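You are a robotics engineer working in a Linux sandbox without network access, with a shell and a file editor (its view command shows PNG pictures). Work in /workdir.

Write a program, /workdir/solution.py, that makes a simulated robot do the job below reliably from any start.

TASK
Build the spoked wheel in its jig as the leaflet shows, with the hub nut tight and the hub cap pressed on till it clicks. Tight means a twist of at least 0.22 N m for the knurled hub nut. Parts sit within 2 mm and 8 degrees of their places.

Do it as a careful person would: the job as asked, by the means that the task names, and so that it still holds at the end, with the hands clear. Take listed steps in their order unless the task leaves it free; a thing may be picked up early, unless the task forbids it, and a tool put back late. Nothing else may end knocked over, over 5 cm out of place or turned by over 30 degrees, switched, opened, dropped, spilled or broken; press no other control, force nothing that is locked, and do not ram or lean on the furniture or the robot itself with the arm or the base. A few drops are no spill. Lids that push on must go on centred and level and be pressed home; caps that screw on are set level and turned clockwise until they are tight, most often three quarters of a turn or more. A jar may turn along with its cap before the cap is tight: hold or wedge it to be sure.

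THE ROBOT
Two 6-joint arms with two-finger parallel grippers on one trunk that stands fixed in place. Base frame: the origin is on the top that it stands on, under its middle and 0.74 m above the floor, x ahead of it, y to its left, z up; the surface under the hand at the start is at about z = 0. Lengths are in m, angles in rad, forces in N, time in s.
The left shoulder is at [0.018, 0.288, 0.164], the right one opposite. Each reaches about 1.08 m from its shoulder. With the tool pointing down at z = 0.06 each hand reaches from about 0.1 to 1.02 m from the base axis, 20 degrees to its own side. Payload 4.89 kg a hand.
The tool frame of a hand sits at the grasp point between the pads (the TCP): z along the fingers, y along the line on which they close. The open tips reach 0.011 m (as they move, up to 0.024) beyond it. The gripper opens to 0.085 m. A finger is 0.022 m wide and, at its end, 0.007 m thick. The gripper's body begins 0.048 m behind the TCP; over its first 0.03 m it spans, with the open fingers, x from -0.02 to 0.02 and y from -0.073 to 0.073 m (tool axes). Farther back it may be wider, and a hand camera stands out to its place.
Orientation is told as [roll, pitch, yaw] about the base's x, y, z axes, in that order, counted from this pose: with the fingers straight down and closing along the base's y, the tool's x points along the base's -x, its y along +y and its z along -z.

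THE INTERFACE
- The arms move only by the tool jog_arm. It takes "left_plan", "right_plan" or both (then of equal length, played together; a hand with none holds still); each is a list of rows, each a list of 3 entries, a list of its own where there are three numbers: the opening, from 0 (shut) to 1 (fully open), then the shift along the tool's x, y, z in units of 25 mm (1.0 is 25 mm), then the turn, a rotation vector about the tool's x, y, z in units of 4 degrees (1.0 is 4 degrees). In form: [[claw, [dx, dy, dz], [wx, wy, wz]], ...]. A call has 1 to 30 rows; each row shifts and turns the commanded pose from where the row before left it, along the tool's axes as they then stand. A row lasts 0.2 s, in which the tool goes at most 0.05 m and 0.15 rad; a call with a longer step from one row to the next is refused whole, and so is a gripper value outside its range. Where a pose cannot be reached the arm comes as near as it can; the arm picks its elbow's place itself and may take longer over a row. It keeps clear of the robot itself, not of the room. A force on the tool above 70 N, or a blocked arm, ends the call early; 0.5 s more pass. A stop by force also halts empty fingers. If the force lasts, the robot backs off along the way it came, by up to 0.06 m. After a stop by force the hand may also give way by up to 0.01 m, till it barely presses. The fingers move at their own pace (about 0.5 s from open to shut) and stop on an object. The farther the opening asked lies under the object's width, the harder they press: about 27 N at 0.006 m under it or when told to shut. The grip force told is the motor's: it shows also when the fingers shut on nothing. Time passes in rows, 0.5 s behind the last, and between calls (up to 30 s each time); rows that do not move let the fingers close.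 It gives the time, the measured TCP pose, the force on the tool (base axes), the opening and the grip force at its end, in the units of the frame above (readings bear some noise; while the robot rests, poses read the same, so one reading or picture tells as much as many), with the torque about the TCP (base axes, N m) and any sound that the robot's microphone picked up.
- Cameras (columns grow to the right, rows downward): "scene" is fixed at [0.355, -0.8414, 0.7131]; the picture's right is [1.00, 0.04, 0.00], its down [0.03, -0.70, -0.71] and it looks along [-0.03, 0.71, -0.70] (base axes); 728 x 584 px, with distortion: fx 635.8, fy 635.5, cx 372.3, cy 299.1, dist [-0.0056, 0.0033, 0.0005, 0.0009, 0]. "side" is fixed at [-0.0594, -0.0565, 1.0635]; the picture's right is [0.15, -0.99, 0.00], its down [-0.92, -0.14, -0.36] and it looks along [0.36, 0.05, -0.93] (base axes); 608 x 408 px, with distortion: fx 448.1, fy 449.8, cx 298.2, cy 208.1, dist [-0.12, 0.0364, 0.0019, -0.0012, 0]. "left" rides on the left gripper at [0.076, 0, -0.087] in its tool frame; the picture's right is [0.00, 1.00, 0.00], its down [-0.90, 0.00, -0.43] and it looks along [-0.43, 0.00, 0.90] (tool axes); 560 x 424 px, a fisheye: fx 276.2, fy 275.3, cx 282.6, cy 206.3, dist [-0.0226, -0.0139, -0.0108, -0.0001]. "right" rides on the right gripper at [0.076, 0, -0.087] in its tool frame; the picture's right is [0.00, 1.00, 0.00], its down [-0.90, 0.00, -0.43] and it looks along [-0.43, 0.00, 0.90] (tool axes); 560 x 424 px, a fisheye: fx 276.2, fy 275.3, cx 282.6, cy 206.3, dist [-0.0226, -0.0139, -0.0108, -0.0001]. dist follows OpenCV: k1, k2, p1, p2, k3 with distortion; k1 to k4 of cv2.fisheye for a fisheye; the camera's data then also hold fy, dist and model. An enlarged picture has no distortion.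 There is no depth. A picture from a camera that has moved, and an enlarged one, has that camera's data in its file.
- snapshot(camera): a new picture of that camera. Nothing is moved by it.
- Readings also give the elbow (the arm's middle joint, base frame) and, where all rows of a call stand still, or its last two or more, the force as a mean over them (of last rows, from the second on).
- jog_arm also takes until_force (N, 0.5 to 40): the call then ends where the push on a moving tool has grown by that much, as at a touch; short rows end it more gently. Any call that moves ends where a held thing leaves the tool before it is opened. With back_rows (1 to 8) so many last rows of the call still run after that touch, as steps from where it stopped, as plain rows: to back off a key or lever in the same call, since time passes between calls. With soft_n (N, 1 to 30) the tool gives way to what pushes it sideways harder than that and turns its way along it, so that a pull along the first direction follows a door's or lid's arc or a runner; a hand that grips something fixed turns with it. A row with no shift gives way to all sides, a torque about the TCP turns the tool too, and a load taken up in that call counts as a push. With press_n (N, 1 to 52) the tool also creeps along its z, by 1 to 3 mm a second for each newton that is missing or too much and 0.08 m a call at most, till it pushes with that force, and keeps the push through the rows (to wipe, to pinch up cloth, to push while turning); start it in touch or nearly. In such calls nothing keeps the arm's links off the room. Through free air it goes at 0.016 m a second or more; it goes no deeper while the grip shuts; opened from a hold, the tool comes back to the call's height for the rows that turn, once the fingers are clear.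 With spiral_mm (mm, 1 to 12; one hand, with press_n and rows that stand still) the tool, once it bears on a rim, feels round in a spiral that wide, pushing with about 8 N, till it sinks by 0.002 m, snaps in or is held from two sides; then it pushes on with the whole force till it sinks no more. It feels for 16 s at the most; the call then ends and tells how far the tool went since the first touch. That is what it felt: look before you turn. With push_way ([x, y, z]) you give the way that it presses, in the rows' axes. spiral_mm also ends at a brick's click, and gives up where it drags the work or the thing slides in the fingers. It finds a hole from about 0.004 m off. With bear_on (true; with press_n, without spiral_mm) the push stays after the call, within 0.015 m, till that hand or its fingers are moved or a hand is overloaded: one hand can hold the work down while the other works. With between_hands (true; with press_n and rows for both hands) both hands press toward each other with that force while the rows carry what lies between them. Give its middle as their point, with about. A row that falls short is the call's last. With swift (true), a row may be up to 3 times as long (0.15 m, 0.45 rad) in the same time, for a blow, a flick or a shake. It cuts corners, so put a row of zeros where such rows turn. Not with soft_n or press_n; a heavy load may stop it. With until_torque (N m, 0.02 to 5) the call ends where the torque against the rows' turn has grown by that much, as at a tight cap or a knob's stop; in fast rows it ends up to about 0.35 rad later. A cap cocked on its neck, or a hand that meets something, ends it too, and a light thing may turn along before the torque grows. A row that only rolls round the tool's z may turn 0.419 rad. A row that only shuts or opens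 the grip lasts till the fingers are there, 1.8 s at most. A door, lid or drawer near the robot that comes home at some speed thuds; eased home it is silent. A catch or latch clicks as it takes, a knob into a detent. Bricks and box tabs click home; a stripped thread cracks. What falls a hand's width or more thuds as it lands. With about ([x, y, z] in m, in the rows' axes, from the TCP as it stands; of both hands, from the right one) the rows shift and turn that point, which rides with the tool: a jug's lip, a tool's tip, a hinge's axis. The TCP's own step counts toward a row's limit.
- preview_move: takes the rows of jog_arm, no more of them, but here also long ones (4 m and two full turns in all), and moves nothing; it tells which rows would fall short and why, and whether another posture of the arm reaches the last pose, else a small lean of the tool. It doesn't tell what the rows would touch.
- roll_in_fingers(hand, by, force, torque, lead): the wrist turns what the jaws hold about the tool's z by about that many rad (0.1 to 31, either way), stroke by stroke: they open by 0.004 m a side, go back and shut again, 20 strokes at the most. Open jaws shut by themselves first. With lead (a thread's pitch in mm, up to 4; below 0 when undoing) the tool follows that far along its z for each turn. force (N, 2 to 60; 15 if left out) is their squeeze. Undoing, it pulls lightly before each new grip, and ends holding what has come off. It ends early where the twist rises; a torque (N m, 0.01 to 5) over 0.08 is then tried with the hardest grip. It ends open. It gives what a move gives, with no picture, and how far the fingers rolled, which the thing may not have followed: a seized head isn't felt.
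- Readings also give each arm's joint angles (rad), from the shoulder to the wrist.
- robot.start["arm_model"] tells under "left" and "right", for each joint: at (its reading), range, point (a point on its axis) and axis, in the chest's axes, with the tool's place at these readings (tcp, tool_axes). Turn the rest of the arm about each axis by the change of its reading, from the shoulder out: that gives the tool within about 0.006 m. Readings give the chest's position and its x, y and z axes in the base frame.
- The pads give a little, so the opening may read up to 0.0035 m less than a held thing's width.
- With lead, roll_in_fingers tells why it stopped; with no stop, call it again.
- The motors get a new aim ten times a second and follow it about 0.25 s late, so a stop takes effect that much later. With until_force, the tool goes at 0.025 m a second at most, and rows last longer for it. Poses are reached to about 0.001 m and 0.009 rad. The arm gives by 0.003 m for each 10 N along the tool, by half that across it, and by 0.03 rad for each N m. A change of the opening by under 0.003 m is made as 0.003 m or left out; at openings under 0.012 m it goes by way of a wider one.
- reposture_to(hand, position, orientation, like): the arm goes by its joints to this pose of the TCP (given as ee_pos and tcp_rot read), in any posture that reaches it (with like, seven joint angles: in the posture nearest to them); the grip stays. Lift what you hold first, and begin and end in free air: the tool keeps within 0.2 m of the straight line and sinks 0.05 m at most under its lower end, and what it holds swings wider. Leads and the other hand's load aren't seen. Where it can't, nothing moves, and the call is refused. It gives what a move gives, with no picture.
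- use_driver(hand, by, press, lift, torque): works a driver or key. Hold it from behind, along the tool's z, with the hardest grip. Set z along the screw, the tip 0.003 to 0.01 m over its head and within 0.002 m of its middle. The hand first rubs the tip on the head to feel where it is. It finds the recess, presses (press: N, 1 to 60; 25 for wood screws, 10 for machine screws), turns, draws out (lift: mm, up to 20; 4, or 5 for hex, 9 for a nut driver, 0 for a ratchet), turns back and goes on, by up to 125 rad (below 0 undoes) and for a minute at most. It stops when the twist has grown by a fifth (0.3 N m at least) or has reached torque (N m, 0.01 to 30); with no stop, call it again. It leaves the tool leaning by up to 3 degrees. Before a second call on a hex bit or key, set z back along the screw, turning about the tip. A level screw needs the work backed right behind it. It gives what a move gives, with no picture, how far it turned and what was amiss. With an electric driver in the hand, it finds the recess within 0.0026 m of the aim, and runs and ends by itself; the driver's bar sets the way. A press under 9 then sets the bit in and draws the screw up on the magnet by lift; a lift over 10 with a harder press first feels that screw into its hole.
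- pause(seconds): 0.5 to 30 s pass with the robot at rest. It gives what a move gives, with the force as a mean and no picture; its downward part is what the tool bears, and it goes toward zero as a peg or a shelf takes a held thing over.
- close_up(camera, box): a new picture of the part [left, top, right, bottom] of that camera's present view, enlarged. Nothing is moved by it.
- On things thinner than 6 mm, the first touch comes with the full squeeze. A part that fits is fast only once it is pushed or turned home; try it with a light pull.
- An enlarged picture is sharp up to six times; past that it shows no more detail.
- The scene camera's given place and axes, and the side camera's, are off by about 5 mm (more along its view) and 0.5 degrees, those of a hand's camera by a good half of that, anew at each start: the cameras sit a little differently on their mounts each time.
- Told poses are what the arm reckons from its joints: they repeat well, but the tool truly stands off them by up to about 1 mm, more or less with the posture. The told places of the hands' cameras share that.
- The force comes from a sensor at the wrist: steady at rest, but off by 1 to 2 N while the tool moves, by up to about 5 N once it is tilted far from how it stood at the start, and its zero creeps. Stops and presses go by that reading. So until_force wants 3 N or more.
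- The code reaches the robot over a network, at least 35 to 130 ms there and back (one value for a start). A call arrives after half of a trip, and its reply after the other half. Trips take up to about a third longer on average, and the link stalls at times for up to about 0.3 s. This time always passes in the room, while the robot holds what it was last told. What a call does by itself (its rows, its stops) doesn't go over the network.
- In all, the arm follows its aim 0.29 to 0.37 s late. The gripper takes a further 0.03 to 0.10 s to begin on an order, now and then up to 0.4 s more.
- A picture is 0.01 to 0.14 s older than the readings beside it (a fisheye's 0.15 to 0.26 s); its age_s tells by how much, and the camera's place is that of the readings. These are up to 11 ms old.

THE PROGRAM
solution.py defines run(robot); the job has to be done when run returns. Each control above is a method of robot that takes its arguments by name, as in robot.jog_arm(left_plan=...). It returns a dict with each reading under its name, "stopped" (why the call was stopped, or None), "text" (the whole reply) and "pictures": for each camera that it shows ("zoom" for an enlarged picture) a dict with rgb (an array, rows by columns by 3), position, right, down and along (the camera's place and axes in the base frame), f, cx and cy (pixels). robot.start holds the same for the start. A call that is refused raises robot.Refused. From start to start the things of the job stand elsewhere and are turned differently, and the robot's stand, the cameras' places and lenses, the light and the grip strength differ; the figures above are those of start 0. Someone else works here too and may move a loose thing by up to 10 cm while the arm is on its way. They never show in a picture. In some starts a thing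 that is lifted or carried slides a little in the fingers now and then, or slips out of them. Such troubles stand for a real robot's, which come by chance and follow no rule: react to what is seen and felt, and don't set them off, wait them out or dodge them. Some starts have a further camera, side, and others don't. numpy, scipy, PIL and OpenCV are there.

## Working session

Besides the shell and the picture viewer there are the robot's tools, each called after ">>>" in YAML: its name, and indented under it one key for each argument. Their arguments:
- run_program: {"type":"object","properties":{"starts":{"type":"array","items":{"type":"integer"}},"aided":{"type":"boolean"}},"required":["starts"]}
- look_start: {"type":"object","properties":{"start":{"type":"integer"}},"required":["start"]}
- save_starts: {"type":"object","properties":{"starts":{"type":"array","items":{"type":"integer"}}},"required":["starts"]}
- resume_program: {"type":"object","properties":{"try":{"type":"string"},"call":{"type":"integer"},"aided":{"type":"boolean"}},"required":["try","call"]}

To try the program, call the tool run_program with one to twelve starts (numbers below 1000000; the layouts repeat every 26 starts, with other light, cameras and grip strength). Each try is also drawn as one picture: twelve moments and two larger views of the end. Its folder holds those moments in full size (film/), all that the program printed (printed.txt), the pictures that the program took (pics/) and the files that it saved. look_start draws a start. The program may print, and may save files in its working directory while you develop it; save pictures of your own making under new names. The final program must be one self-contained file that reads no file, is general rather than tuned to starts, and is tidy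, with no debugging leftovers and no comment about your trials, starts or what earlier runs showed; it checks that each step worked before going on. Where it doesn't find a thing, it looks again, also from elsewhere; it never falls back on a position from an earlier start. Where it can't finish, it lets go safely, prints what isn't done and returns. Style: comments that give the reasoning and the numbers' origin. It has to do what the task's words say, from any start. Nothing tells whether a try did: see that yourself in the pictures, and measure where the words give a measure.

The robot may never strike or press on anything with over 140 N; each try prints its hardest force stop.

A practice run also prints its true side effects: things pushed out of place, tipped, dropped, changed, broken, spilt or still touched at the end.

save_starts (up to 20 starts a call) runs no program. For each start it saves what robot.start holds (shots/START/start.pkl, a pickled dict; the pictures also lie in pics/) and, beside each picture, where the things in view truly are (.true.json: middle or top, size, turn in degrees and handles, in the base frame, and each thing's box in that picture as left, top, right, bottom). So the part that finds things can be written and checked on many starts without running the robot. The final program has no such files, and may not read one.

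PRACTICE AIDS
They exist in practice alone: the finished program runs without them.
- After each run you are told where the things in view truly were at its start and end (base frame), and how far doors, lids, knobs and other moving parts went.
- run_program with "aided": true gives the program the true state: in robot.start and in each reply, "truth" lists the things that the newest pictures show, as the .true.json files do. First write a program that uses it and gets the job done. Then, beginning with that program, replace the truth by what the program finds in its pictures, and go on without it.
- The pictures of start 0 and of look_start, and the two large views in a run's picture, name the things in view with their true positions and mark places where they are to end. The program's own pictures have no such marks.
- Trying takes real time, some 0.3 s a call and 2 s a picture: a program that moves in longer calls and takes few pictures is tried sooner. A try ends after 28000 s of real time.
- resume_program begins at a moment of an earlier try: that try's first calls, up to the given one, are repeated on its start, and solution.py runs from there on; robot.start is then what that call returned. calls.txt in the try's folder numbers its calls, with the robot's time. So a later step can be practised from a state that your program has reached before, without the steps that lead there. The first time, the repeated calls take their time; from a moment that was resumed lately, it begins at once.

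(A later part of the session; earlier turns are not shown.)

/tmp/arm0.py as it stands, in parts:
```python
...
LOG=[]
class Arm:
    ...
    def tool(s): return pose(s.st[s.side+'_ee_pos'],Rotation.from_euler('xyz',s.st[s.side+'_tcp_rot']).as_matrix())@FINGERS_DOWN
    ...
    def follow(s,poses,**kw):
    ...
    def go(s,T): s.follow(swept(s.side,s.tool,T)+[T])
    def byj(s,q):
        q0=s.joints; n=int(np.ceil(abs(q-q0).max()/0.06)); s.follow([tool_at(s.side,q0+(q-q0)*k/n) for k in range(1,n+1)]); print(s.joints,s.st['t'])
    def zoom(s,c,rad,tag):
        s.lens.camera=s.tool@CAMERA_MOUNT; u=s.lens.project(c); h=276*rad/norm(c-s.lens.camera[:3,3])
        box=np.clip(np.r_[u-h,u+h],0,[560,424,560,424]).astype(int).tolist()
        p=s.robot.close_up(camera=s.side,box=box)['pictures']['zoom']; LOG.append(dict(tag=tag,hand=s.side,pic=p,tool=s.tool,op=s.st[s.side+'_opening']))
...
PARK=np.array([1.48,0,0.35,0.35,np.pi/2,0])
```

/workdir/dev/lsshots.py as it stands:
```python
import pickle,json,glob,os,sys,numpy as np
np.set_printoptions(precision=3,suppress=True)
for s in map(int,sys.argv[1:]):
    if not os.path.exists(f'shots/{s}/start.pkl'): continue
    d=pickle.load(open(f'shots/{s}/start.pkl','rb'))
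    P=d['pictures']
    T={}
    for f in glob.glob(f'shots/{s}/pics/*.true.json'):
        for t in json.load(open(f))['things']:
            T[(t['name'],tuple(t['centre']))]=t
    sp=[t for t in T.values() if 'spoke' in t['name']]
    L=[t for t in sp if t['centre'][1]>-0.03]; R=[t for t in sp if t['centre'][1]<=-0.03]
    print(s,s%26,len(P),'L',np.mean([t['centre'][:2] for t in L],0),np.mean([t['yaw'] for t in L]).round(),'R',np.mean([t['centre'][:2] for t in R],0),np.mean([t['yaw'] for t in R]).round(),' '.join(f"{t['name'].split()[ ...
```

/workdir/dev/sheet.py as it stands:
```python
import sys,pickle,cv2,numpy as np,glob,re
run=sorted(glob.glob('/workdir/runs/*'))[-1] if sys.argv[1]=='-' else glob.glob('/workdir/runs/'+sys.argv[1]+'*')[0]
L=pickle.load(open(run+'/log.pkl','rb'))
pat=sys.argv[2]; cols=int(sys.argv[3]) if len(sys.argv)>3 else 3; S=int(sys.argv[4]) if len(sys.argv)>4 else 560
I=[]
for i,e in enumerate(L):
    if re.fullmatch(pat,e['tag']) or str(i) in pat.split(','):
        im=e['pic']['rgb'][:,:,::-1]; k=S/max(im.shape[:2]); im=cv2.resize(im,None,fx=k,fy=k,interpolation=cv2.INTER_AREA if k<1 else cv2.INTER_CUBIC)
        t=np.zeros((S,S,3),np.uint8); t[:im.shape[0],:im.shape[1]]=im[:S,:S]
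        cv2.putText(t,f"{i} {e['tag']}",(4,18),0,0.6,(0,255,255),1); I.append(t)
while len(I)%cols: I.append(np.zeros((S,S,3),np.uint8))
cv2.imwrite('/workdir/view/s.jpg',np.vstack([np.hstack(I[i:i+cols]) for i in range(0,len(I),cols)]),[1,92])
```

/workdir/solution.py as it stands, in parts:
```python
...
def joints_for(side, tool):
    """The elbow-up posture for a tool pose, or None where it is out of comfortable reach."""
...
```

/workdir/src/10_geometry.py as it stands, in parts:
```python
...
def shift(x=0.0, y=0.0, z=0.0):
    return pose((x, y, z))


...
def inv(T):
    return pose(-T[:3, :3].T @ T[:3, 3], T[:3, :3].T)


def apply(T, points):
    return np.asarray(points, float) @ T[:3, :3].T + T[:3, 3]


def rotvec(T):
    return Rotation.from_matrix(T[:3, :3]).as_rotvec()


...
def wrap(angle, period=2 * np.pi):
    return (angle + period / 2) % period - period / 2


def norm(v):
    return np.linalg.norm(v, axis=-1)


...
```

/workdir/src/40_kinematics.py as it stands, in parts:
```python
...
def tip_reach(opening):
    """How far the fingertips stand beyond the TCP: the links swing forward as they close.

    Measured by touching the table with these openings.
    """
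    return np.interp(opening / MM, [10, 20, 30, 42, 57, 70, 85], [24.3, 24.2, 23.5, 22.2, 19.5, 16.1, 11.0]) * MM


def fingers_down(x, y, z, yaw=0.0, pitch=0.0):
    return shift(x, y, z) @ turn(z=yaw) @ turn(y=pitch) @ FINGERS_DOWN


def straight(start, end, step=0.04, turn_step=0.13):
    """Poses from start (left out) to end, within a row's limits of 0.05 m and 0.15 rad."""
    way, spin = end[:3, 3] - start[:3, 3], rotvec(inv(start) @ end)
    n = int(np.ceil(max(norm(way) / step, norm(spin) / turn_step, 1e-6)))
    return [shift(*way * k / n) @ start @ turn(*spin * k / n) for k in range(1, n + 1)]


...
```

View /workdir/start0/pics/000_scene.png

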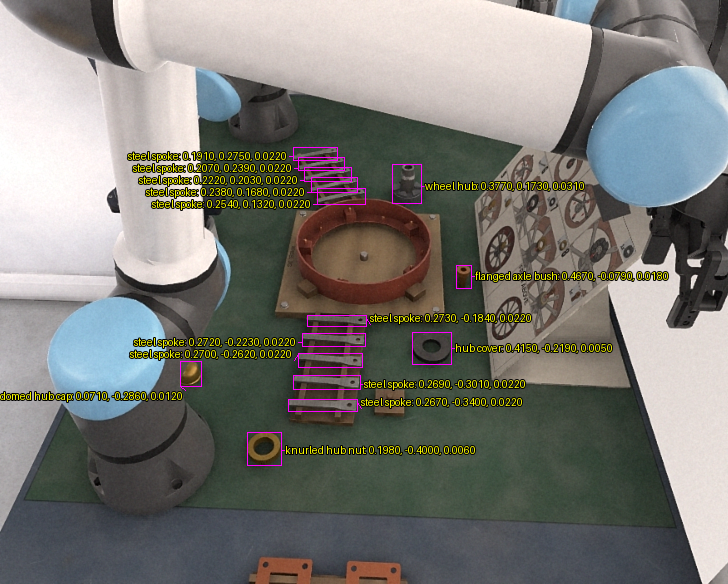

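```bash
cd /workdir && cp /tmp/arm0.py dev/arm0.py; ls shots/6 shots/6/pics; cat shots/6/pics/*scene.true.json | head -150; ls runs/010_start6 runs/010_start6/*/ | head -60; tail -60 solution.py
```

```text
shots/6:
pics
start.pkl

shots/6/pics:
000_left.json
000_left.png
000_left.true.json
000_right.json
000_right.png
000_right.true.json
000_scene.json
000_scene.png
000_scene.true.json
000_side.json
000_side.png
000_side.true.json
{"time_s": 0.0, "things": [{"name": "wheel hub", "centre": [0.437, 0.33, 0.031], "size": [0.056, 0.056, 0.062], "yaw": -10.0, "tilt": 0, "foot_top_z": [0.0, 0.062], "box": [515, 208, 535, 237]}, {"name": "slotted hub ring", "centre": [0.303, 0.384, 0.008], "size": [0.056, 0.056, 0.016], "yaw": -40.0, "tilt": 0, "foot_top_z": [0.0, 0.017], "box": [468, 201, 490, 218]}, {"name": "hub cover", "centre": [0.366, -0.218, 0.005], "size": [0.056, 0.056, 0.009], "yaw": -155.0, "tilt": 0, "foot_top_z": [0.0, 0.009], "box": [431, 350, 459, 371]}, {"name": "steel spoke", "centre": [0.185, 0.295, 0.022], "size": [0.09, 0.016, 0.004], "yaw": -25.0, "tilt": 0, "foot_top_z": [0.02, 0.024], "box": [413, 207, 442, 222]}, {"name": "steel spoke", "centre": [0.169, 0.26, 0.022], "size": [0.09, 0.016, 0.004], "yaw": -25.0, "tilt": 0, "foot_top_z": [0.02, 0.024], "box": [403, 213, 432, 228]}, {"name": "steel spoke", "centre": [0.153, 0.224, 0.022], "size": [0.09, 0.016, 0.004], "yaw": -24.0, "tilt": 0, "foot_top_z": [0.02, 0.024], "box": [393, 218, 423, 234]}, {"name": "steel spoke", "centre": [0.137, 0.189, 0.022], "size": [0.09, 0.016, 0.004], "yaw": -23.0, "tilt": 0, "foot_top_z": [0.02, 0.024], "box": [382, 225, 413, 240]}, {"name": "steel spoke", "centre": [0.121, 0.153, 0.022], "size": [0.09, 0.016, 0.004], "yaw": -24.0, "tilt": 0, "foot_top_z": [0.02, 0.024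], "box": [372, 231, 402, 247]}, {"name": "steel spoke", "centre": [0.184, -0.21, 0.022], "size": [0.09, 0.016, 0.004], "yaw": 8.0, "tilt": 0, "foot_top_z": [0.02, 0.024], "box": [342, 329, 384, 339]}, {"name": "steel spoke", "centre": [0.188, -0.249, 0.022], "size": [0.09, 0.016, 0.004], "yaw": 6.0, "tilt": 0, "foot_top_z": [0.02, 0.024], "box": [337, 340, 381, 351]}, {"name": "steel spoke", "centre": [0.193, -0.288, 0.022], "size": [0.09, 0.016, 0.004], "yaw": 5.0, "tilt": 0, "foot_top_z": [0.02, 0.024], "box": [332, 352, 376, 364]}, {"name": "steel spoke", "centre": [0.197, -0.326, 0.022], "size": [0.09, 0.016, 0.004], "yaw": 6.0, "tilt": 0, "foot_top_z": [0.02, 0.024], "box": [327, 365, 372, 376]}, {"name": "steel spoke", "centre": [0.202, -0.365, 0.022], "size": [0.09, 0.016, 0.004], "yaw": 8.0, "tilt": 0, "foot_top_z": [0.02, 0.024], "box": [322, 379, 369, 390]}, {"name": "flanged axle bush", "centre": [0.464, -0.27, 0.018], "size": [0.021, 0.021, 0.036], "yaw": 20.0, "tilt": 0, "foot_top_z": [0.0, 0.036], "box": [483, 372, 494, 391]}, {"name": "knurled hub nut", "centre": [0.408, -0.426, 0.006], "size": [0.042, 0.042, 0.011], "yaw": 128.0, "tilt": 0, "foot_top_z": [0.0, 0.011], "box": [428, 426, 451, 447]}, {"name": "domed hub cap", "centre": [0.489, -0.208, 0.012], "size": [0.032, 0.032, 0.023], "yaw": -111.0, "tilt": 0, "foot_top_z": [0.0, 0.023], "box": [497, 360, 514, 377]}]}runs/010_start6:
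calls.txt
film
film.png
log.pkl
pics
printed.txt
solution.py

runs/010_start6/film/:
00_0s.png
01_14s.png
02_23s.png
03_38s.png
04_47s.png
05_61s.png
06_76s.png
07_88s.png
08_103s.png
09_116s.png
10_130s.png
11_139s.png

runs/010_start6/pics/:
000_left.json
000_left.png
000_right.json
000_right.png
000_scene.json
000_scene.png
000_side.json
000_side.png
007_right.json
007_right.png
008_scene.json
008_scene.png
009_side.json
009_side.png
011_zoom.json
011_zoom.png
012_zoom.json
012_zoom.png
014_zoom.json
014_zoom.png
017_zoom.json
017_zoom.png
018_zoom.json
018_zoom.png
020_zoom.json
020_zoom.png
023_zoom.json
023_zoom.png
024_zoom.json
024_zoom.png
026_zoom.json
026_zoom.png
029_zoom.json
029_zoom.png
030_zoom.json
030_zoom.png
    return [shift(*way * k / n) @ a @ turn(*spin * k / n) @ turn(z=sense * first[5] + roll * k / n)
            for k in range(1, n + 1)]


import pickle
np.set_printoptions(precision=4,suppress=True,linewidth=200)
LOG=[]
class Arm:
    def __init__(s,robot,side,st): s.robot=robot; s.side=side; s.st=st; s.claw=WIDE_OPEN; s.lens=View(robot.start['pictures'][side])
    @property
    def tool(s): return pose(s.st[s.side+'_ee_pos'],Rotation.from_euler('xyz',s.st[s.side+'_tcp_rot']).as_matrix())@FINGERS_DOWN
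    @property
    def joints(s): return np.delete(s.st[s.side+'_joint angles'],2)
    def follow(s,poses,**kw):
        rows=[]
        for a,b in zip([s.tool]+poses,poses):
            d=inv(a)@b; rows.append([s.claw/WIDE_OPEN,(d[:3,3]/0.025).tolist(),(np.degrees(rotvec(d))/4).tolist()])
        for i in range(0,len(rows),30):
            r=s.robot.jog_arm(**{s.side+'_plan':rows[i:i+30]},**kw); s.st.update(r)
            if r['stopped']: print('STOP',r['stopped'])
        e=inv(poses[-1])@s.tool
        if norm(e[:3,3])>0.003: print('ERR',e[:3,3],r['text'][-300:])
    def go(s,T): s.follow(swept(s.side,s.tool,T)+[T])
    def byj(s,q):
        q0=s.joints; n=int(np.ceil(abs(q-q0).max()/0.06)); s.follow([tool_at(s.side,q0+(q-q0)*k/n) for k in range(1,n+1)]); print(s.joints,s.st['t'])
    def zoom(s,c,rad,tag):
        s.lens.camera=s.tool@CAMERA_MOUNT; u=s.lens.project(c); h=276*rad/norm(c-s.lens.camera[:3,3])
        box=np.clip(np.r_[u-h,u+h],0,[560,424,560,424]).astype(int).tolist()
        p=s.robot.close_up(camera=s.side,box=box)['pictures']['zoom']; LOG.append(dict(tag=tag,hand=s.side,pic=p,tool=s.tool,op=s.st[s.side+'_opening']))
    def snap(s,tag,cam=None):
        cam=cam or s.side
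        p=s.robot.snapshot(camera=cam)['pictures'][cam]; LOG.append(dict(tag=tag,hand=s.side,pic=p,tool=s.tool,op=s.st[s.side+'_opening']))
    def look(s,c,rad,tag,yaw=0,pitch=0,dist=0.07,off=0):
        c=np.array(c); s.go(fingers_down(*c,yaw,pitch)@shift(-off,0,-dist)); s.zoom(c,rad,tag)
PARK=np.array([1.48,0,0.35,0.35,np.pi/2,0])
def run(robot):
    st=dict(robot.start); Lf,R=Arm(robot,'left',st),Arm(robot,'right',st)
    try:
        Lf.go(fingers_down(.38,.28,.38)); Lf.byj(PARK*[0.3,1,1,1,1,1]); Lf.byj(PARK)
        R.go(fingers_down(.38,-.28,.38)); R.snap('survey'); R.snap('ext','scene'); R.snap('ext','side')
        v=View(LOG[0]['pic']); im=v.rgb.astype(float)+5; m=(im[...,0]>1.55*im[...,1])&(im[...,0]>1.6*im[...,2])&(im[...,0]>50)
        P=v.on_plane(np.argwhere(m)[:,::-1],0.04); P=P[abs(P[:,1])<.2]; J=np.r_[(np.percentile(P,1,0)+np.percentile(P,99,0))[:2]/2,0.02]; print(J)
        for yaw,pitch,d,off in ((0,0,0.13,0.02),(0,-0.4,0.14,0.02),(1.57,0,0.1,0.04),(1.57,0.5,0.16,0.0),(3.14,0,0.13,0.02),(0.8,-0.5,0.15,0),(-1.57,0,0.13,0.02),(-1.57,0.5,0.17,0.0),(0,0,.25,.02)):
            R.look(J,0.115,'jig',yaw,pitch,d,off)
            if pitch==0: R.zoom(R.tool[:3,3],0.06,'pads')
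        R.go(fingers_down(.3,0.1,.3,1.57)); R.snap('survey'); R.snap('ext','scene')
        R.go(fingers_down(.2,0.0,.3,2.8)); R.snap('survey')
        R.go(fingers_down(.38,-.28,.2))
        for c,rad,tag in (([0.366,-0.218,0.005],0.035,'cover'),([0.464,-0.27,0.018],0.028,'bush'),([0.408,-0.426,0.006],0.028,'nut')):
            for yaw,pitch in ((0,0),(0,-.55),(1.57,0),(2.6,0)): R.look(c,rad,tag,yaw,pitch,0.085 if pitch else 0.065) if joints_for('right',fingers_down(*c,yaw,pitch)@shift(0,0,-.085)) is not None else None
            R.go(fingers_down(.4,-.3,.15))
        for yaw,pitch in ((0,0),(0.3,-.55),(1.57,0)): R.look([0.489,-0.208,0.012],.024,'cap',yaw,pitch,0.08)
        R.go(fingers_down(.4,-.3,.15))
        for d in [(.3,0,0)]*10+[(0,.3,0)]*10:
            T=shift(*np.array(d)*MM)@R.tool; R.follow([T]); print(st['right_ee_pos'],end='')
        for d in [(.003,0,0)]*8+[(0,.003,0)]*8:
            T=R.tool@turn(*d); R.follow([T]); print(st['right_tcp_rot'],end='')
    except Exception as e:
        import traceback; print(traceback.format_exc())
    finally: pickle.dump(LOG,open('log.pkl','wb'))
```

```bash
cd /workdir && cat > dev/p1.py <<'EOF'
def truth(robot):
    out={}
    for cam in ('scene',):
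        r=robot.snapshot(camera=cam)
        t=r['truth']
        return t
def things(t):
    if isinstance(t,dict):
        return t.get('things') or sum([v['things'] if isinstance(v,dict) else v for v in t.values()],[])
    return t
def settle(A,T):
    for i in range(3):
        if norm(A.tool[:3,3]-T[:3,3])<0.0006 and norm(rotvec(inv(A.tool)@T))<0.007: break
        A.follow([T,T])
def pick(A,p,yaw,w,ztip):
    A.claw=min(w+0.016,.085); T=fingers_down(p[0],p[1],ztip+tip_reach(w),yaw)
    A.go(fingers_down(p[0],p[1],.15,yaw)); A.go(shift(z=.04)@T); settle(A,shift(z=.04)@T); A.go(T); settle(A,T)
    A.claw=max(w-.008,0); A.follow([T,T,T]); print('grip',A.st[A.side+'_opening'],A.st[A.side+'_gripper_force'],A.st[A.side+'_contact_force'])
    A.go(fingers_down(p[0],p[1],.15,yaw))
def rep(A,tag):
    s=A.st; k=A.side
    print(tag,'t',s['t'],np.array(s[k+'_ee_pos'])*1e3,'F',s[k+'_contact_force'],'T',s[k+'_wrist_torque'],'op',s[k+'_opening'],{a:b for a,b in s.items() if 'sound' in a or 'heard' in a})
def lower(A,p,yaw,w,ztip,above,tag,rad=.04):
    T=fingers_down(p[0],p[1],ztip+tip_reach(w),yaw)
    A.zoom(apply(A.tool,[0,0,.025]),rad,tag+'_hand')
    A.go(fingers_down(p[0],p[1],.15,yaw)); A.go(shift(z=above)@T); settle(A,shift(z=above)@T)
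    A.zoom(apply(A.tool,[0,0,.025]),rad,tag+'_over')
    A.follow(straight(A.tool,shift(z=-.002)@T,.003),until_force=6); rep(A,tag); print('   err',(A.tool[:3,3]-T[:3,3])*1e3)
    return T
def release(A,w,tag,J):
    T=A.tool; A.claw=w+.012; A.follow([T,T,T]); T=T.copy(); T[2,3]=.15; A.go(T); A.zoom(J+[0,0,.03],.11,tag+'_done'); A.zoom(J+[0,0,.05],.04,tag+'_done')
def run(robot):
    st=dict(robot.start); Lf,R=Arm(robot,'left',st),Arm(robot,'right',st)
    try:
        print(type(st['truth']),str(st['truth'])[:300])
        th=things(st['truth']); get=lambda n:[t for t in th if t['name']==n]
        J=np.array([.3009,-.0354,0])
        R.go(fingers_down(.38,-.4,.38))
        h=get('wheel hub')[0]; y=wrap(np.radians(h['yaw']+18),2*np.pi/5)
        Lf.go(fingers_down(.38,.28,.38))
        pick(Lf,h['centre'],y,.022,.051); lower(Lf,J,0,.022,.051+.0145,.018,'hub',.05); release(Lf,.022,'hub',J)
        sp=get('steel spoke')
        def spokes(A,S,a0,z):
            for k,s in enumerate(S):
                y=np.radians(s['yaw']); a=wrap(a0+k*2*np.pi/5)
                pick(A,s['centre'],y,.010,.016); lower(A,J+.0601*np.array([np.cos(a),np.sin(a),0]),a,.010,z-.004,.014,'spoke',.055); release(A,.010,'spoke',J)
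        spokes(Lf,[s for s in sp if s['centre'][1]>0][:5],0,.0265)
        h=get('slotted hub ring')[0]; y=wrap(np.radians(h['yaw']+18),2*np.pi/5)
        pick(Lf,h['centre'],y,.056,.003); lower(Lf,J,np.pi/5,.056,.003+.031,.052,'ring'); release(Lf,.056,'ring',J)
        Lf.go(fingers_down(.38,.35,.3))
        spokes(R,[s for s in sp if s['centre'][1]<0][:0],np.pi/5,.043)
        print(things(truth(robot)))
    except Exception as e:
        import traceback; print(traceback.format_exc())
    finally: pickle.dump(LOG,open('log.pkl','wb'))
EOF
python3 dev/lsshots.py 0 1 2 3 4 5 6 7 8 9 10 11 12 13 14 15 16 17 18 19 20 21 48 23 24 25
```

```text
0 0 4 L [0.222 0.203] 24.0 R [ 0.27  -0.262] -2.0 hub(0.377,0.173) ring(0.611,0.22) cover(0.415,-0.219) bush(0.467,-0.079) nut(0.198,-0.4) cap(0.071,-0.286)
1 1 4 L [0.23  0.247] 4.0 R [ 0.203 -0.311] 8.0 hub(0.07,0.201) ring(0.402,0.253) cover(0.37,-0.206) bush(0.301,-0.481) nut(0.499,-0.336) cap(0.378,-0.406)
2 2 4 L [0.274 0.216] 4.0 R [ 0.266 -0.3  ] -0.0 hub(0.389,0.129) ring(0.432,0.276) cover(0.321,-0.47) bush(0.414,-0.374) nut(0.087,-0.189) cap(0.162,-0.256)
3 3 4 L [0.179 0.223] 10.0 R [ 0.229 -0.287] -15.0 hub(0.409,0.386) ring(0.289,0.215) cover(0.548,-0.385) bush(0.407,-0.354) nut(0.561,-0.275) cap(0.344,-0.242)
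4 4 4 L [0.305 0.235] 14.0 R [ 0.259 -0.301] -0.0 hub(0.584,0.314) ring(0.489,0.173) cover(0.388,-0.221) bush(0.412,-0.311) nut(0.052,-0.295) cap(0.442,-0.417)
5 5 4 L [0.198 0.233] -16.0 R [ 0.206 -0.297] 0.0 hub(0.329,0.382) ring(0.366,0.214) cover(0.361,-0.245) bush(0.046,-0.154) nut(0.445,-0.322) cap(0.387,-0.395)
6 6 4 L [0.153 0.224] -24.0 R [ 0.193 -0.288] 7.0 hub(0.437,0.33) ring(0.303,0.384) cover(0.366,-0.218) bush(0.464,-0.27) nut(0.408,-0.426) cap(0.489,-0.208)
7 7 4 L [0.21  0.155] 7.0 R [ 0.268 -0.327] -5.0 hub(0.358,0.211) ring(0.366,0.314) cover(0.396,-0.52) bush(0.377,-0.302) nut(0.413,-0.24) cap(0.463,-0.437)
8 8 4 L [0.251 0.194] 3.0 R [ 0.26  -0.286] -1.0 hub(0.117,0.29) ring(0.374,0.278) cover(0.572,-0.261) bush(0.184,-0.427) nut(0.155,-0.231) cap(0.362,-0.261)
9 9 4 L [0.214 0.202] 24.0 R [ 0.24  -0.333] 16.0 hub(0.376,0.262) ring(0.364,0.14) cover(0.356,-0.253) bush(0.2,-0.502) nut(0.377,-0.446) cap(0.491,-0.377)
10 10 4 L [0.24  0.202] -9.0 R [ 0.263 -0.348] 4.0 hub(0.311,0.359) ring(0.364,0.141) cover(0.076,-0.276) bush(0.504,-0.395) nut(0.354,-0.281) cap(0.37,-0.458)
11 11 4 L [0.168 0.224] 31.0 R [ 0.256 -0.331] -5.0 hub(0.187,0.401) ring(0.463,0.276) cover(0.551,-0.388) bush(0.141,-0.245) nut(0.376,-0.468) cap(0.293,-0.489)
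12 12 4 L [0.246 0.21 ] 7.0 R [ 0.256 -0.297] 0.0 hub(0.38,0.221) ring(0.371,0.338) cover(0.101,-0.202) bush(0.419,-0.358) nut(0.484,-0.389) cap(0.426,-0.411)
13 13 4 L [0.122 0.212] -23.0 R [ 0.228 -0.27 ] -2.0 hub(0.356,0.279) ring(0.193,0.428) cover(0.316,-0.471) bush(0.45,-0.008) nut(0.406,-0.249) cap(0.426,-0.349)
14 14 4 L [0.138 0.175] -3.0 R [ 0.213 -0.337] -2.0 hub(0.301,0.236) ring(0.369,0.12) cover(-0.01,-0.202) bush(0.404,-0.367) nut(0.214,-0.486) cap(0.34,-0.284)
15 15 4 L [0.195 0.252] 11.0 R [ 0.202 -0.296] 16.0 hub(0.39,0.417) ring(0.347,0.165) cover(0.498,-0.319) bush(0.218,-0.474) nut(0.305,-0.454) cap(0.348,-0.213)
16 16 4 L [0.241 0.212] -11.0 R [ 0.215 -0.292] 11.0 hub(0.329,0.398) ring(0.368,0.196) cover(0.359,-0.233) bush(0.584,-0.268) nut(0.322,-0.391) cap(0.457,-0.268)
17 17 4 L [0.21 0.25] 7.0 R [ 0.2   -0.278] -19.0 hub(0.395,0.336) ring(0.444,0.173) cover(0.191,-0.481) bush(0.434,-0.185) nut(0.453,-0.337) cap(0.526,-0.272)
18 18 4 L [0.22  0.232] 5.0 R [ 0.199 -0.278] 22.0 hub(0.293,0.419) ring(0.392,0.154) cover(0.356,-0.2) bush(0.314,-0.276) nut(0.435,-0.313) cap(0.564,-0.385)
19 19 4 L [0.206 0.235] -4.0 R [ 0.259 -0.271] 4.0 hub(0.539,0.353) ring(0.315,0.151) cover(0.381,-0.212) bush(0.488,-0.276) nut(0.454,-0.332) cap(0.124,-0.197)
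20 20 4 L [0.284 0.277] -8.0 R [ 0.244 -0.271] 3.0 hub(0.426,0.155) ring(0.175,0.304) cover(0.43,-0.27) bush(0.536,-0.246) nut(0.28,-0.414) cap(0.457,-0.41)
21 21 4 L [0.13  0.218] 24.0 R [ 0.21 -0.29] -11.0 hub(0.321,0.379) ring(0.278,0.244) cover(0.596,-0.203) bush(0.319,-0.252) nut(0.54,-0.357) cap(0.478,-0.391)
48 22 4 L [0.22  0.218] -23.0 R [ 0.241 -0.298] -0.0 hub(0.361,0.231) ring(0.335,0.373) cover(0.459,-0.441) bush(0.363,-0.206) nut(0.434,-0.266) cap(0.155,-0.164)
23 23 4 L [0.222 0.2  ] 4.0 R [ 0.173 -0.268] 24.0 hub(0.327,0.371) ring(0.508,0.244) cover(0.415,-0.201) bush(0.369,-0.196 TILT 83) nut(0.382,-0.391) cap(0.293,-0.432)
24 24 4 L [0.263 0.172] 36.0 R [ 0.253 -0.344] 5.0 hub(0.447,0.277) ring(0.406,0.167) cover(0.588,-0.406) nut(0.365,-0.529) cap(0.485,-0.377) leaflet(0.579,-0.09)
25 25 4 L [0.194 0.255] -12.0 R [ 0.219 -0.29 ] -9.0 hub(0.553,0.238) ring(0.346,0.25) cover(0.449,-0.238) bush(0.358,-0.443) nut(0.458,-0.421) cap(0.606,-0.343)
```

```bash
cd /workdir && python3 - <<'EOF'
s=open('dev/p1.py').read()
i=s.index('def run(robot)')
s=s[:i]+'''def park(A):
    sg=1 if A.side=='left' else -1
    A.go(fingers_down(.35,sg*.1,.33)); A.go(fingers_down(.38,sg*.28,.38)); A.byj(PARK*[0.3,1,1,1,1,1]); A.byj(PARK)
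def unpark(A):
    sg=1 if A.side=='left' else -1
    A.byj(PARK*[0.3,1,1,1,1,1]); A.byj(joints_for(A.side,fingers_down(.38,sg*.28,.38)))
def run(robot):
    st=dict(robot.start); Lf,R=Arm(robot,'left',st),Arm(robot,'right',st)
    try:
        th=things(st['truth']); get=lambda n:[t for t in th if t['name']==n]
        print(type(st['truth']),len(th))
        J=np.array([.3009,-.0354,0])
        Lf.go(fingers_down(.38,.28,.38)); Lf.byj(PARK*[0.3,1,1,1,1,1]); Lf.byj(PARK)
        R.go(fingers_down(.38,-.28,.38)); R.go(fingers_down(.3,.2,.3))
        h=get('wheel hub')[0]; y=wrap(np.radians(h['yaw']+18),2*np.pi/5)
        pick(R,h['centre'],y,.022,.051); R.go(fingers_down(.3,.3,.15,y)); lower(R,J,0,.022,.051+.0145,.018,'hub',.05); release(R,.022,'hub',J)
        sp=get('steel spoke')
        def spokes(A,S,a0,z):
            for k,s in enumerate(S):
                y=np.radians(s['yaw']); a=wrap(a0+k*2*np.pi/5); p=J+.0601*np.array([np.cos(a),np.sin(a),0])
                if abs(joints_for(A.side,fingers_down(*p[:2],.1,a))[5])>2.9: a+=np.pi; y+=np.pi
                pick(A,s['centre'],y,.010,.016); lower(A,p,a,.010,z-.004,.014,'spoke',.055); release(A,.010,'spoke',J)
        spokes(R,[s for s in sp if s['centre'][1]>0][:5],0,.0265)
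        h=get('slotted hub ring')[0]; y=wrap(np.radians(h['yaw']+18),2*np.pi/5)
        pick(R,h['centre'],y,.056,.003); lower(R,J,np.pi/5,.056,.003+.031,.052,'ring'); release(R,.056,'ring',J)
        park(R); unpark(Lf); Lf.go(fingers_down(.3,0,.25)); Lf.go(fingers_down(.3,-.2,.2))
        A=Lf
        spokes(A,[s for s in sp if s['centre'][1]<0][:5],np.pi/5,.043)
        pick(A,get('hub cover')[0]['centre'],-1,.056,.002); lower(A,J,-1,.056,.002+.0475,.036,'cover'); release(A,.056,'cover',J)
        A.go(fingers_down(.3,-.4,.15,-1))
        pick(A,get('knurled hub nut')[0]['centre'],-1,.042,.003); A.go(fingers_down(.3,-.4,.15,-1)); lower(A,J,-1,.042,.003+.0565,.027,'nut')
        for i in range(2):
            r=robot.roll_in_fingers(hand=A.side,by=31,lead=1.5,torque=0.3); st.update(r); print(r['text'])
            if i==0: A.zoom(J+[0,0,.06],.04,'nut_mid')
        release(A,.046,'nut',J)
        print(things(truth(robot)))
    except Exception as e:
        import traceback; print(traceback.format_exc())
    finally: pickle.dump(LOG,open('log.pkl','wb'))
'''
open('dev/p1.py','w').write(s)
EOF
cat src/[1-4]0*.py dev/arm0.py dev/p1.py > solution.py; python3 -c "import solution"
```

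```text
(no output)
```

>>> run_program:
  starts: [6]
  aided: true

```text
start 6: the program ran to its end; ended at 320 s after 229 calls; force stops 0; side effects: none; picture: runs/011_start6/film.png
truly, at the start (base frame, m): wheel hub middle [0.437, 0.33, 0.031], turned -10.0 degrees; slotted hub ring middle [0.303, 0.384, 0.008], turned -40.0 degrees; hub cover middle [0.366, -0.218, 0.005], turned -155.0 degrees; steel spoke middle [0.185, 0.295, 0.022], turned -25.0 degrees; steel spoke middle [0.169, 0.26, 0.022], turned -25.0 degrees; steel spoke middle [0.153, 0.224, 0.022], turned -24.0 degrees; steel spoke middle [0.137, 0.189, 0.022], turned -23.0 degrees; steel spoke middle [0.121, 0.153, 0.022], turned -24.0 degrees; steel spoke middle [0.184, -0.21, 0.022], turned 8.0 degrees; steel spoke middle [0.188, -0.249, 0.022], turned 6.0 degrees; steel spoke middle [0.193, -0.288, 0.022], turned 5.0 degrees; steel spoke middle [0.197, -0.326, 0.022], turned 6.0 degrees; steel spoke middle [0.202, -0.365, 0.022], turned 8.0 degrees; flanged axle bush middle [0.464, -0.27, 0.018], turned 20.0 degrees; knurled hub nut middle [0.408, -0.426, 0.006], turned 128.0 degrees; domed hub cap middle [0.489, -0.208, 0.012], turned -111.0 degrees
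truly, at the end (base frame, m): wheel hub middle [0.306, -0.035, 0.046], turned -19.0 degrees; slotted hub ring middle [0.248, -0.035, 0.023], turned 159.0 degrees; hub cover middle [0.366, -0.218, 0.005], turned -155.0 degrees; steel spoke middle [0.366, -0.035, 0.029], turned 0.0 degrees; steel spoke middle [0.32, 0.022, 0.036], turned 73.0 degrees; steel spoke middle [0.255, 0.0, 0.033], turned 149.0 degrees; steel spoke middle [0.256, -0.071, 0.029], turned -144.0 degrees; steel spoke middle [0.319, -0.093, 0.036], turned -71.0 degrees; steel spoke middle [0.35, 0.0, 0.06], turned 36.0 degrees; steel spoke middle [0.274, 0.019, 0.033], turned 125.0 degrees; steel spoke middle [0.241, -0.036, 0.047], turned 180.0 degrees; steel spoke middle [0.274, -0.088, 0.032], turned -116.0 degrees; steel spoke middle [0.202, -0.365, 0.022], turned 8.0 degrees; flanged axle bush middle [0.464, -0.27, 0.018], turned 20.0 degrees; knurled hub nut middle [0.408, -0.426, 0.006], turned 128.0 degrees; domed hub cap middle [0.489, -0.208, 0.012], turned -111.0 degrees
]
chest axes: [[1.0, 0.0, 0.0], [0.0, 1.0, 0.0], [0.0, 0.0, 1.0]]
ERR [-0.0001 -0.0007 -0.0339] 0684
right_gripper_force: 0.0
right_joint angles: [1.48, -0.009, 0.0, 0.368, 0.361, 1.573, 0.0]
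right_elbow: [0.0531, -0.423, 0.5889]
left joints allow a turn about the tool's z of: [4.363, -1.571]
chest position: [-0.0, 0.0001, 0.1639]
chest axes: [[1.0, 0.0, 0.0], [0.0, 1.0, 0.0], [0.0, 0.0, 1.0]]
ERR [-0.0001 -0.0007 -0.0339] 0684
right_gripper_force: 0.1
right_joint angles: [1.48, -0.009, 0.0, 0.368, 0.361, 1.573, 0.0]
right_elbow: [0.0531, -0.423, 0.5889]
left joints allow a turn about the tool's z of: [4.363, -1.571]
chest position: [-0.0, 0.0001, 0.1639]
chest axes: [[1.0, 0.0, 0.0], [0.0, 1.0, 0.0], [0.0, 0.0, 1.0]]
ERR [-0.0001 -0.0007 -0.0339] 0684
right_gripper_force: 0.1
right_joint angles: [1.48, -0.009, 0.0, 0.368, 0.361, 1.573, 0.0]
right_elbow: [0.0531, -0.423, 0.5889]
left joints allow a turn about the tool's z of: [4.363, -1.571]
chest position: [-0.0, 0.0001, 0.1639]
chest axes: [[1.0, 0.0, 0.0], [0.0, 1.0, 0.0], [0.0, 0.0, 1.0]]
ERR [-0.0001 -0.0007 -0.0739] 0684
right_gripper_force: 0.0
right_joint angles: [1.48, -0.009, 0.0, 0.368, 0.361, 1.573, 0.0]
right_elbow: [0.0531, -0.423, 0.5889]
left joints allow a turn about the tool's z of: [4.363, -1.571]
chest position: [-0.0, 0.0001, 0.1639]
chest axes: [[1.0, 0.0, 0.0], [0.0, 1.0, 0.0], [0.0, 0.0, 1.0]]
Traceback (most recent call last):
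  File "solution.py", line 405, in run
    spokes(A,[s for s in sp if s['centre'][1]<0][:5],np.pi/5,.043)
    ~~~~~~^^^^^^^^^^^^^^^^^^^^^^^^^^^^^^^^^^^^^^^^^^^^^^^^^^^^^^^^
  File "solution.py", line 399, in spokes
    pick(A,s['centre'],y,.010,.016); lower(A,p,a,.010,z-.004,.014,'spoke',.055); release(A,.010,'spoke',J)
    ~~~~^^^^^^^^^^^^^^^^^^^^^^^^^^^
  File "solution.py", line 363, in pick
    A.go(fingers_down(p[0],p[1],.15,yaw)); A.go(shift(z=.04)@T); settle(A,shift(z=.04)@T); A.go(T); settle(A,T)
                                                                                                    ~~~~~~^^^^^
  File "solution.py", line 360, in settle
    A.follow([T,T])
    ~~~~~~~~^^^^^^^
  File "solution.py", line 330, in follow
    r=s.robot.jog_arm(**{s.side+'_plan':rows[i:i+30]},**kw); s.st.update(r)
Refused: row 1 steps farther than a row can; nothing moved
```

```bash
cd /workdir; head -70 runs/011_start6/printed.txt | cut -c1-220; python3 dev/sheet.py 011 0,1,2,3,4,5,6,8,9 3 450; tail -22 runs/011_start6/calls.txt | cut -c1-300
```

```text
<class 'list'> 16
[0.445 0.005 0.344 0.344 1.573 0.005] 8.0
[ 1.489 -0.01   0.37   0.367  1.58   0.007] 12.3
grip 0.022 34.9 [-0.7, 0.5, 0.2]
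STOP stopped in row 5 (right hand): the force on the tool changed by as much as was asked; the commanded pose now lies on the row's line, as far along as the tool got
ERR [-0.0005  0.0001 -0.0133] ut the tool's z of: [2.269, -3.665]
chest position: [-0.0, 0.0001, 0.1639]
chest axes: [[1.0, 0.0, 0.0], [0.0, 1.0, 0.0], [0.0, 0.0, 1.0]]
stopped in row 5 (right hand): the force on the tool changed by as much as was asked; the commanded pose now lies on the row's line, as far along as the tool got
hub t 38.6 [301.4 -35.3 100.9] F [0.1, -0.2, -2.2] T [0.04, 0.0, 0.0] op 0.022 {}
   err [ 0.5   0.1  11.34]
grip 0.0101 22.2 [-0.3, -0.1, -0.2]
STOP stopped in row 3 (right hand): the force on the tool changed by as much as was asked; the commanded pose now lies on the row's line, as far along as the tool got
ERR [-0.001  -0.0001 -0.0152] ut the tool's z of: [2.269, -3.665]
chest position: [-0.0, 0.0001, 0.1639]
chest axes: [[1.0, 0.0, 0.0], [0.0, 1.0, 0.0], [0.0, 0.0, 1.0]]
stopped in row 3 (right hand): the force on the tool changed by as much as was asked; the commanded pose now lies on the row's line, as far along as the tool got
spoke t 58.6 [362.  -35.5  60. ] F [0.9, -0.1, -0.1] T [0.0, 0.05, 0.0] op 0.0101 {}
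   err [ 1.  -0.1 13.2]
grip 0.0101 25.6 [-0.1, -0.3, 0.5]
STOP stopped in row 4 (right hand): the force on the tool changed by as much as was asked; the commanded pose now lies on the row's line, as far along as the tool got
ERR [ 0.0001 -0.0006 -0.0103] ut the tool's z of: [3.491, -2.443]
chest position: [-0.0, 0.0001, 0.1639]
chest axes: [[1.0, 0.0, 0.0], [0.0, 1.0, 0.0], [0.0, 0.0, 1.0]]
stopped in row 4 (right hand): the force on the tool changed by as much as was asked; the commanded pose now lies on the row's line, as far along as the tool got
spoke t 78.9 [320.   21.5  55.1] F [0.1, 0.1, 0.3] T [-0.01, -0.02, -0.01] op 0.0101 {}
   err [ 0.5281 -0.2585  8.3   ]
grip 0.0101 25.5 [0.5, -0.1, 0.4]
STOP stopped in row 6 (right hand): the force on the tool changed by as much as was asked; the commanded pose now lies on the row's line, as far along as the tool got
ERR [ 0.0005  0.0002 -0.0059] ut the tool's z of: [4.712, -1.396]
chest position: [-0.0, 0.0001, 0.1639]
chest axes: [[1.0, 0.0, 0.0], [0.0, 1.0, 0.0], [0.0, 0.0, 1.0]]
stopped in row 6 (right hand): the force on the tool changed by as much as was asked; the commanded pose now lies on the row's line, as far along as the tool got
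spoke t 103.2 [252.6  -0.5  50.7] F [2.8, -0.5, 2.1] T [0.06, 0.02, -0.06] op 0.0101 {}
   err [ 0.3219 -0.4259  3.9   ]
grip 0.0101 26.4 [-0.3, -0.3, 0.2]
ERR [ 0.0003 -0.0003 -0.003 ] ht_gripper_force: 26.0
right_joint angles: [0.723, 0.01, 0.0, 2.368, 2.377, 1.569, 0.094]
right_elbow: [0.059, -0.412, 0.589]
right joints allow a turn about the tool's z of: [2.967, -3.142]
chest position: [-0.0, 0.0001, 0.1639]
chest axes: [[1.0, 0.0, 0.0001], [0.0, 1.0, 0.0], [-0.0001, 0.0, 1.0]]
STOP stopped in row 3 (right hand): the force on the tool changed by as much as was asked; the commanded pose now lies on the row's line, as far along as the tool got
ERR [-0.0007  0.0003 -0.0137] ut the tool's z of: [2.967, -3.142]
chest position: [-0.0, 0.0001, 0.1639]
chest axes: [[1.0, 0.0, 0.0], [0.0, 1.0, 0.0], [0.0, 0.0, 1.0]]
stopped in row 3 (right hand): the force on the tool changed by as much as was asked; the commanded pose now lies on the row's line, as far along as the tool got
spoke t 127.5 [252.7 -70.1  58.5] F [2.8, 1.8, -1.0] T [0.13, -0.13, 0.02] op 0.0101 {}
   err [ 0.4219  0.6259 11.7   ]
grip 0.0101 25.7 [0.1, -0.2, 0.6]
STOP stopped in row 5 (right hand): the force on the tool changed by as much as was asked; the commanded pose now lies on the row's line, as far along as the tool got
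ERR [ 0.      0.     -0.0112] ut the tool's z of: [1.222, -4.887]
chest position: [-0.0, 0.0001, 0.1639]
chest axes: [[1.0, 0.0, 0.0], [0.0, 1.0, 0.0], [0.0, 0.0, 1.0]]
stopped in row 5 (right hand): the force on the tool changed by as much as was asked; the commanded pose now lies on the row's line, as far along as the tool got
spoke t 152.5 [319.5 -92.5  56. ] F [0.2, -0.4, -0.2] T [0.06, -0.01, 0.01] op 0.0101 {}
   err [0.0281 0.0585 9.2   ]
grip 0.056 35.3 [0.4, 0.2, 2.7]
STOP stopped in row 4 (right hand): the force on the tool changed by as much as was asked; the commanded pose now lies on the row's line, as far along as the tool got
ERR [-0.      0.0004 -0.0484] ut the tool's z of: [2.967, -3.142]
chest position: [-0.0, 0.0001, 0.1639]
chest axes: [[1.0, 0.0, 0.0], [0.0, 1.0, 0.0], [0.0, 0.0, 1.0]]
stopped in row 4 (right hand): the force on the tool changed by as much as was asked; the commanded pose now lies on the row's line, as far along as the tool got
ring t 171.4 [300.7 -35.1 100.1] F [0.0, -0.3, -1.6] T [0.02, -0.02, 0.0] op 0.056 {}
   err [-0.2   0.3  46.42]
[ 0.436 -0.002  0.353  0.349  1.569 -0.009] 184.0
[ 1.484 -0.009  0.368  0.363  1.574  0.002] 188.3
[0.445 0.003 0.34  0.346 1.573 0.   ] 192.6
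[ 0.019 -0.393  1.796  1.398  1.569  0.019] 198.3
grip 0.0101 27.2 [0.0, 0.0, -0.1]
207 292.6 s jog_arm
208 293.7 s jog_arm
209 295.0 s jog_arm
210 296.5 s jog_arm
211 296.6 s close_up
212 300.7 s jog_arm
213 302.0 s jog_arm
214 303.1 s jog_arm
215 304.2 s jog_arm
216 305.3 s jog_arm
217 305.4 s close_up
218 307.5 s jog_arm
219 309.0 s jog_arm
220 310.5 s jog_arm
221 310.6 s close_up
222 310.6 s close_up
223 314.8 s jog_arm
224 315.9 s jog_arm
225 316.8 s jog_arm
226 317.7 s jog_arm
227 318.6 s jog_arm
228 319.5 s jog_arm
```

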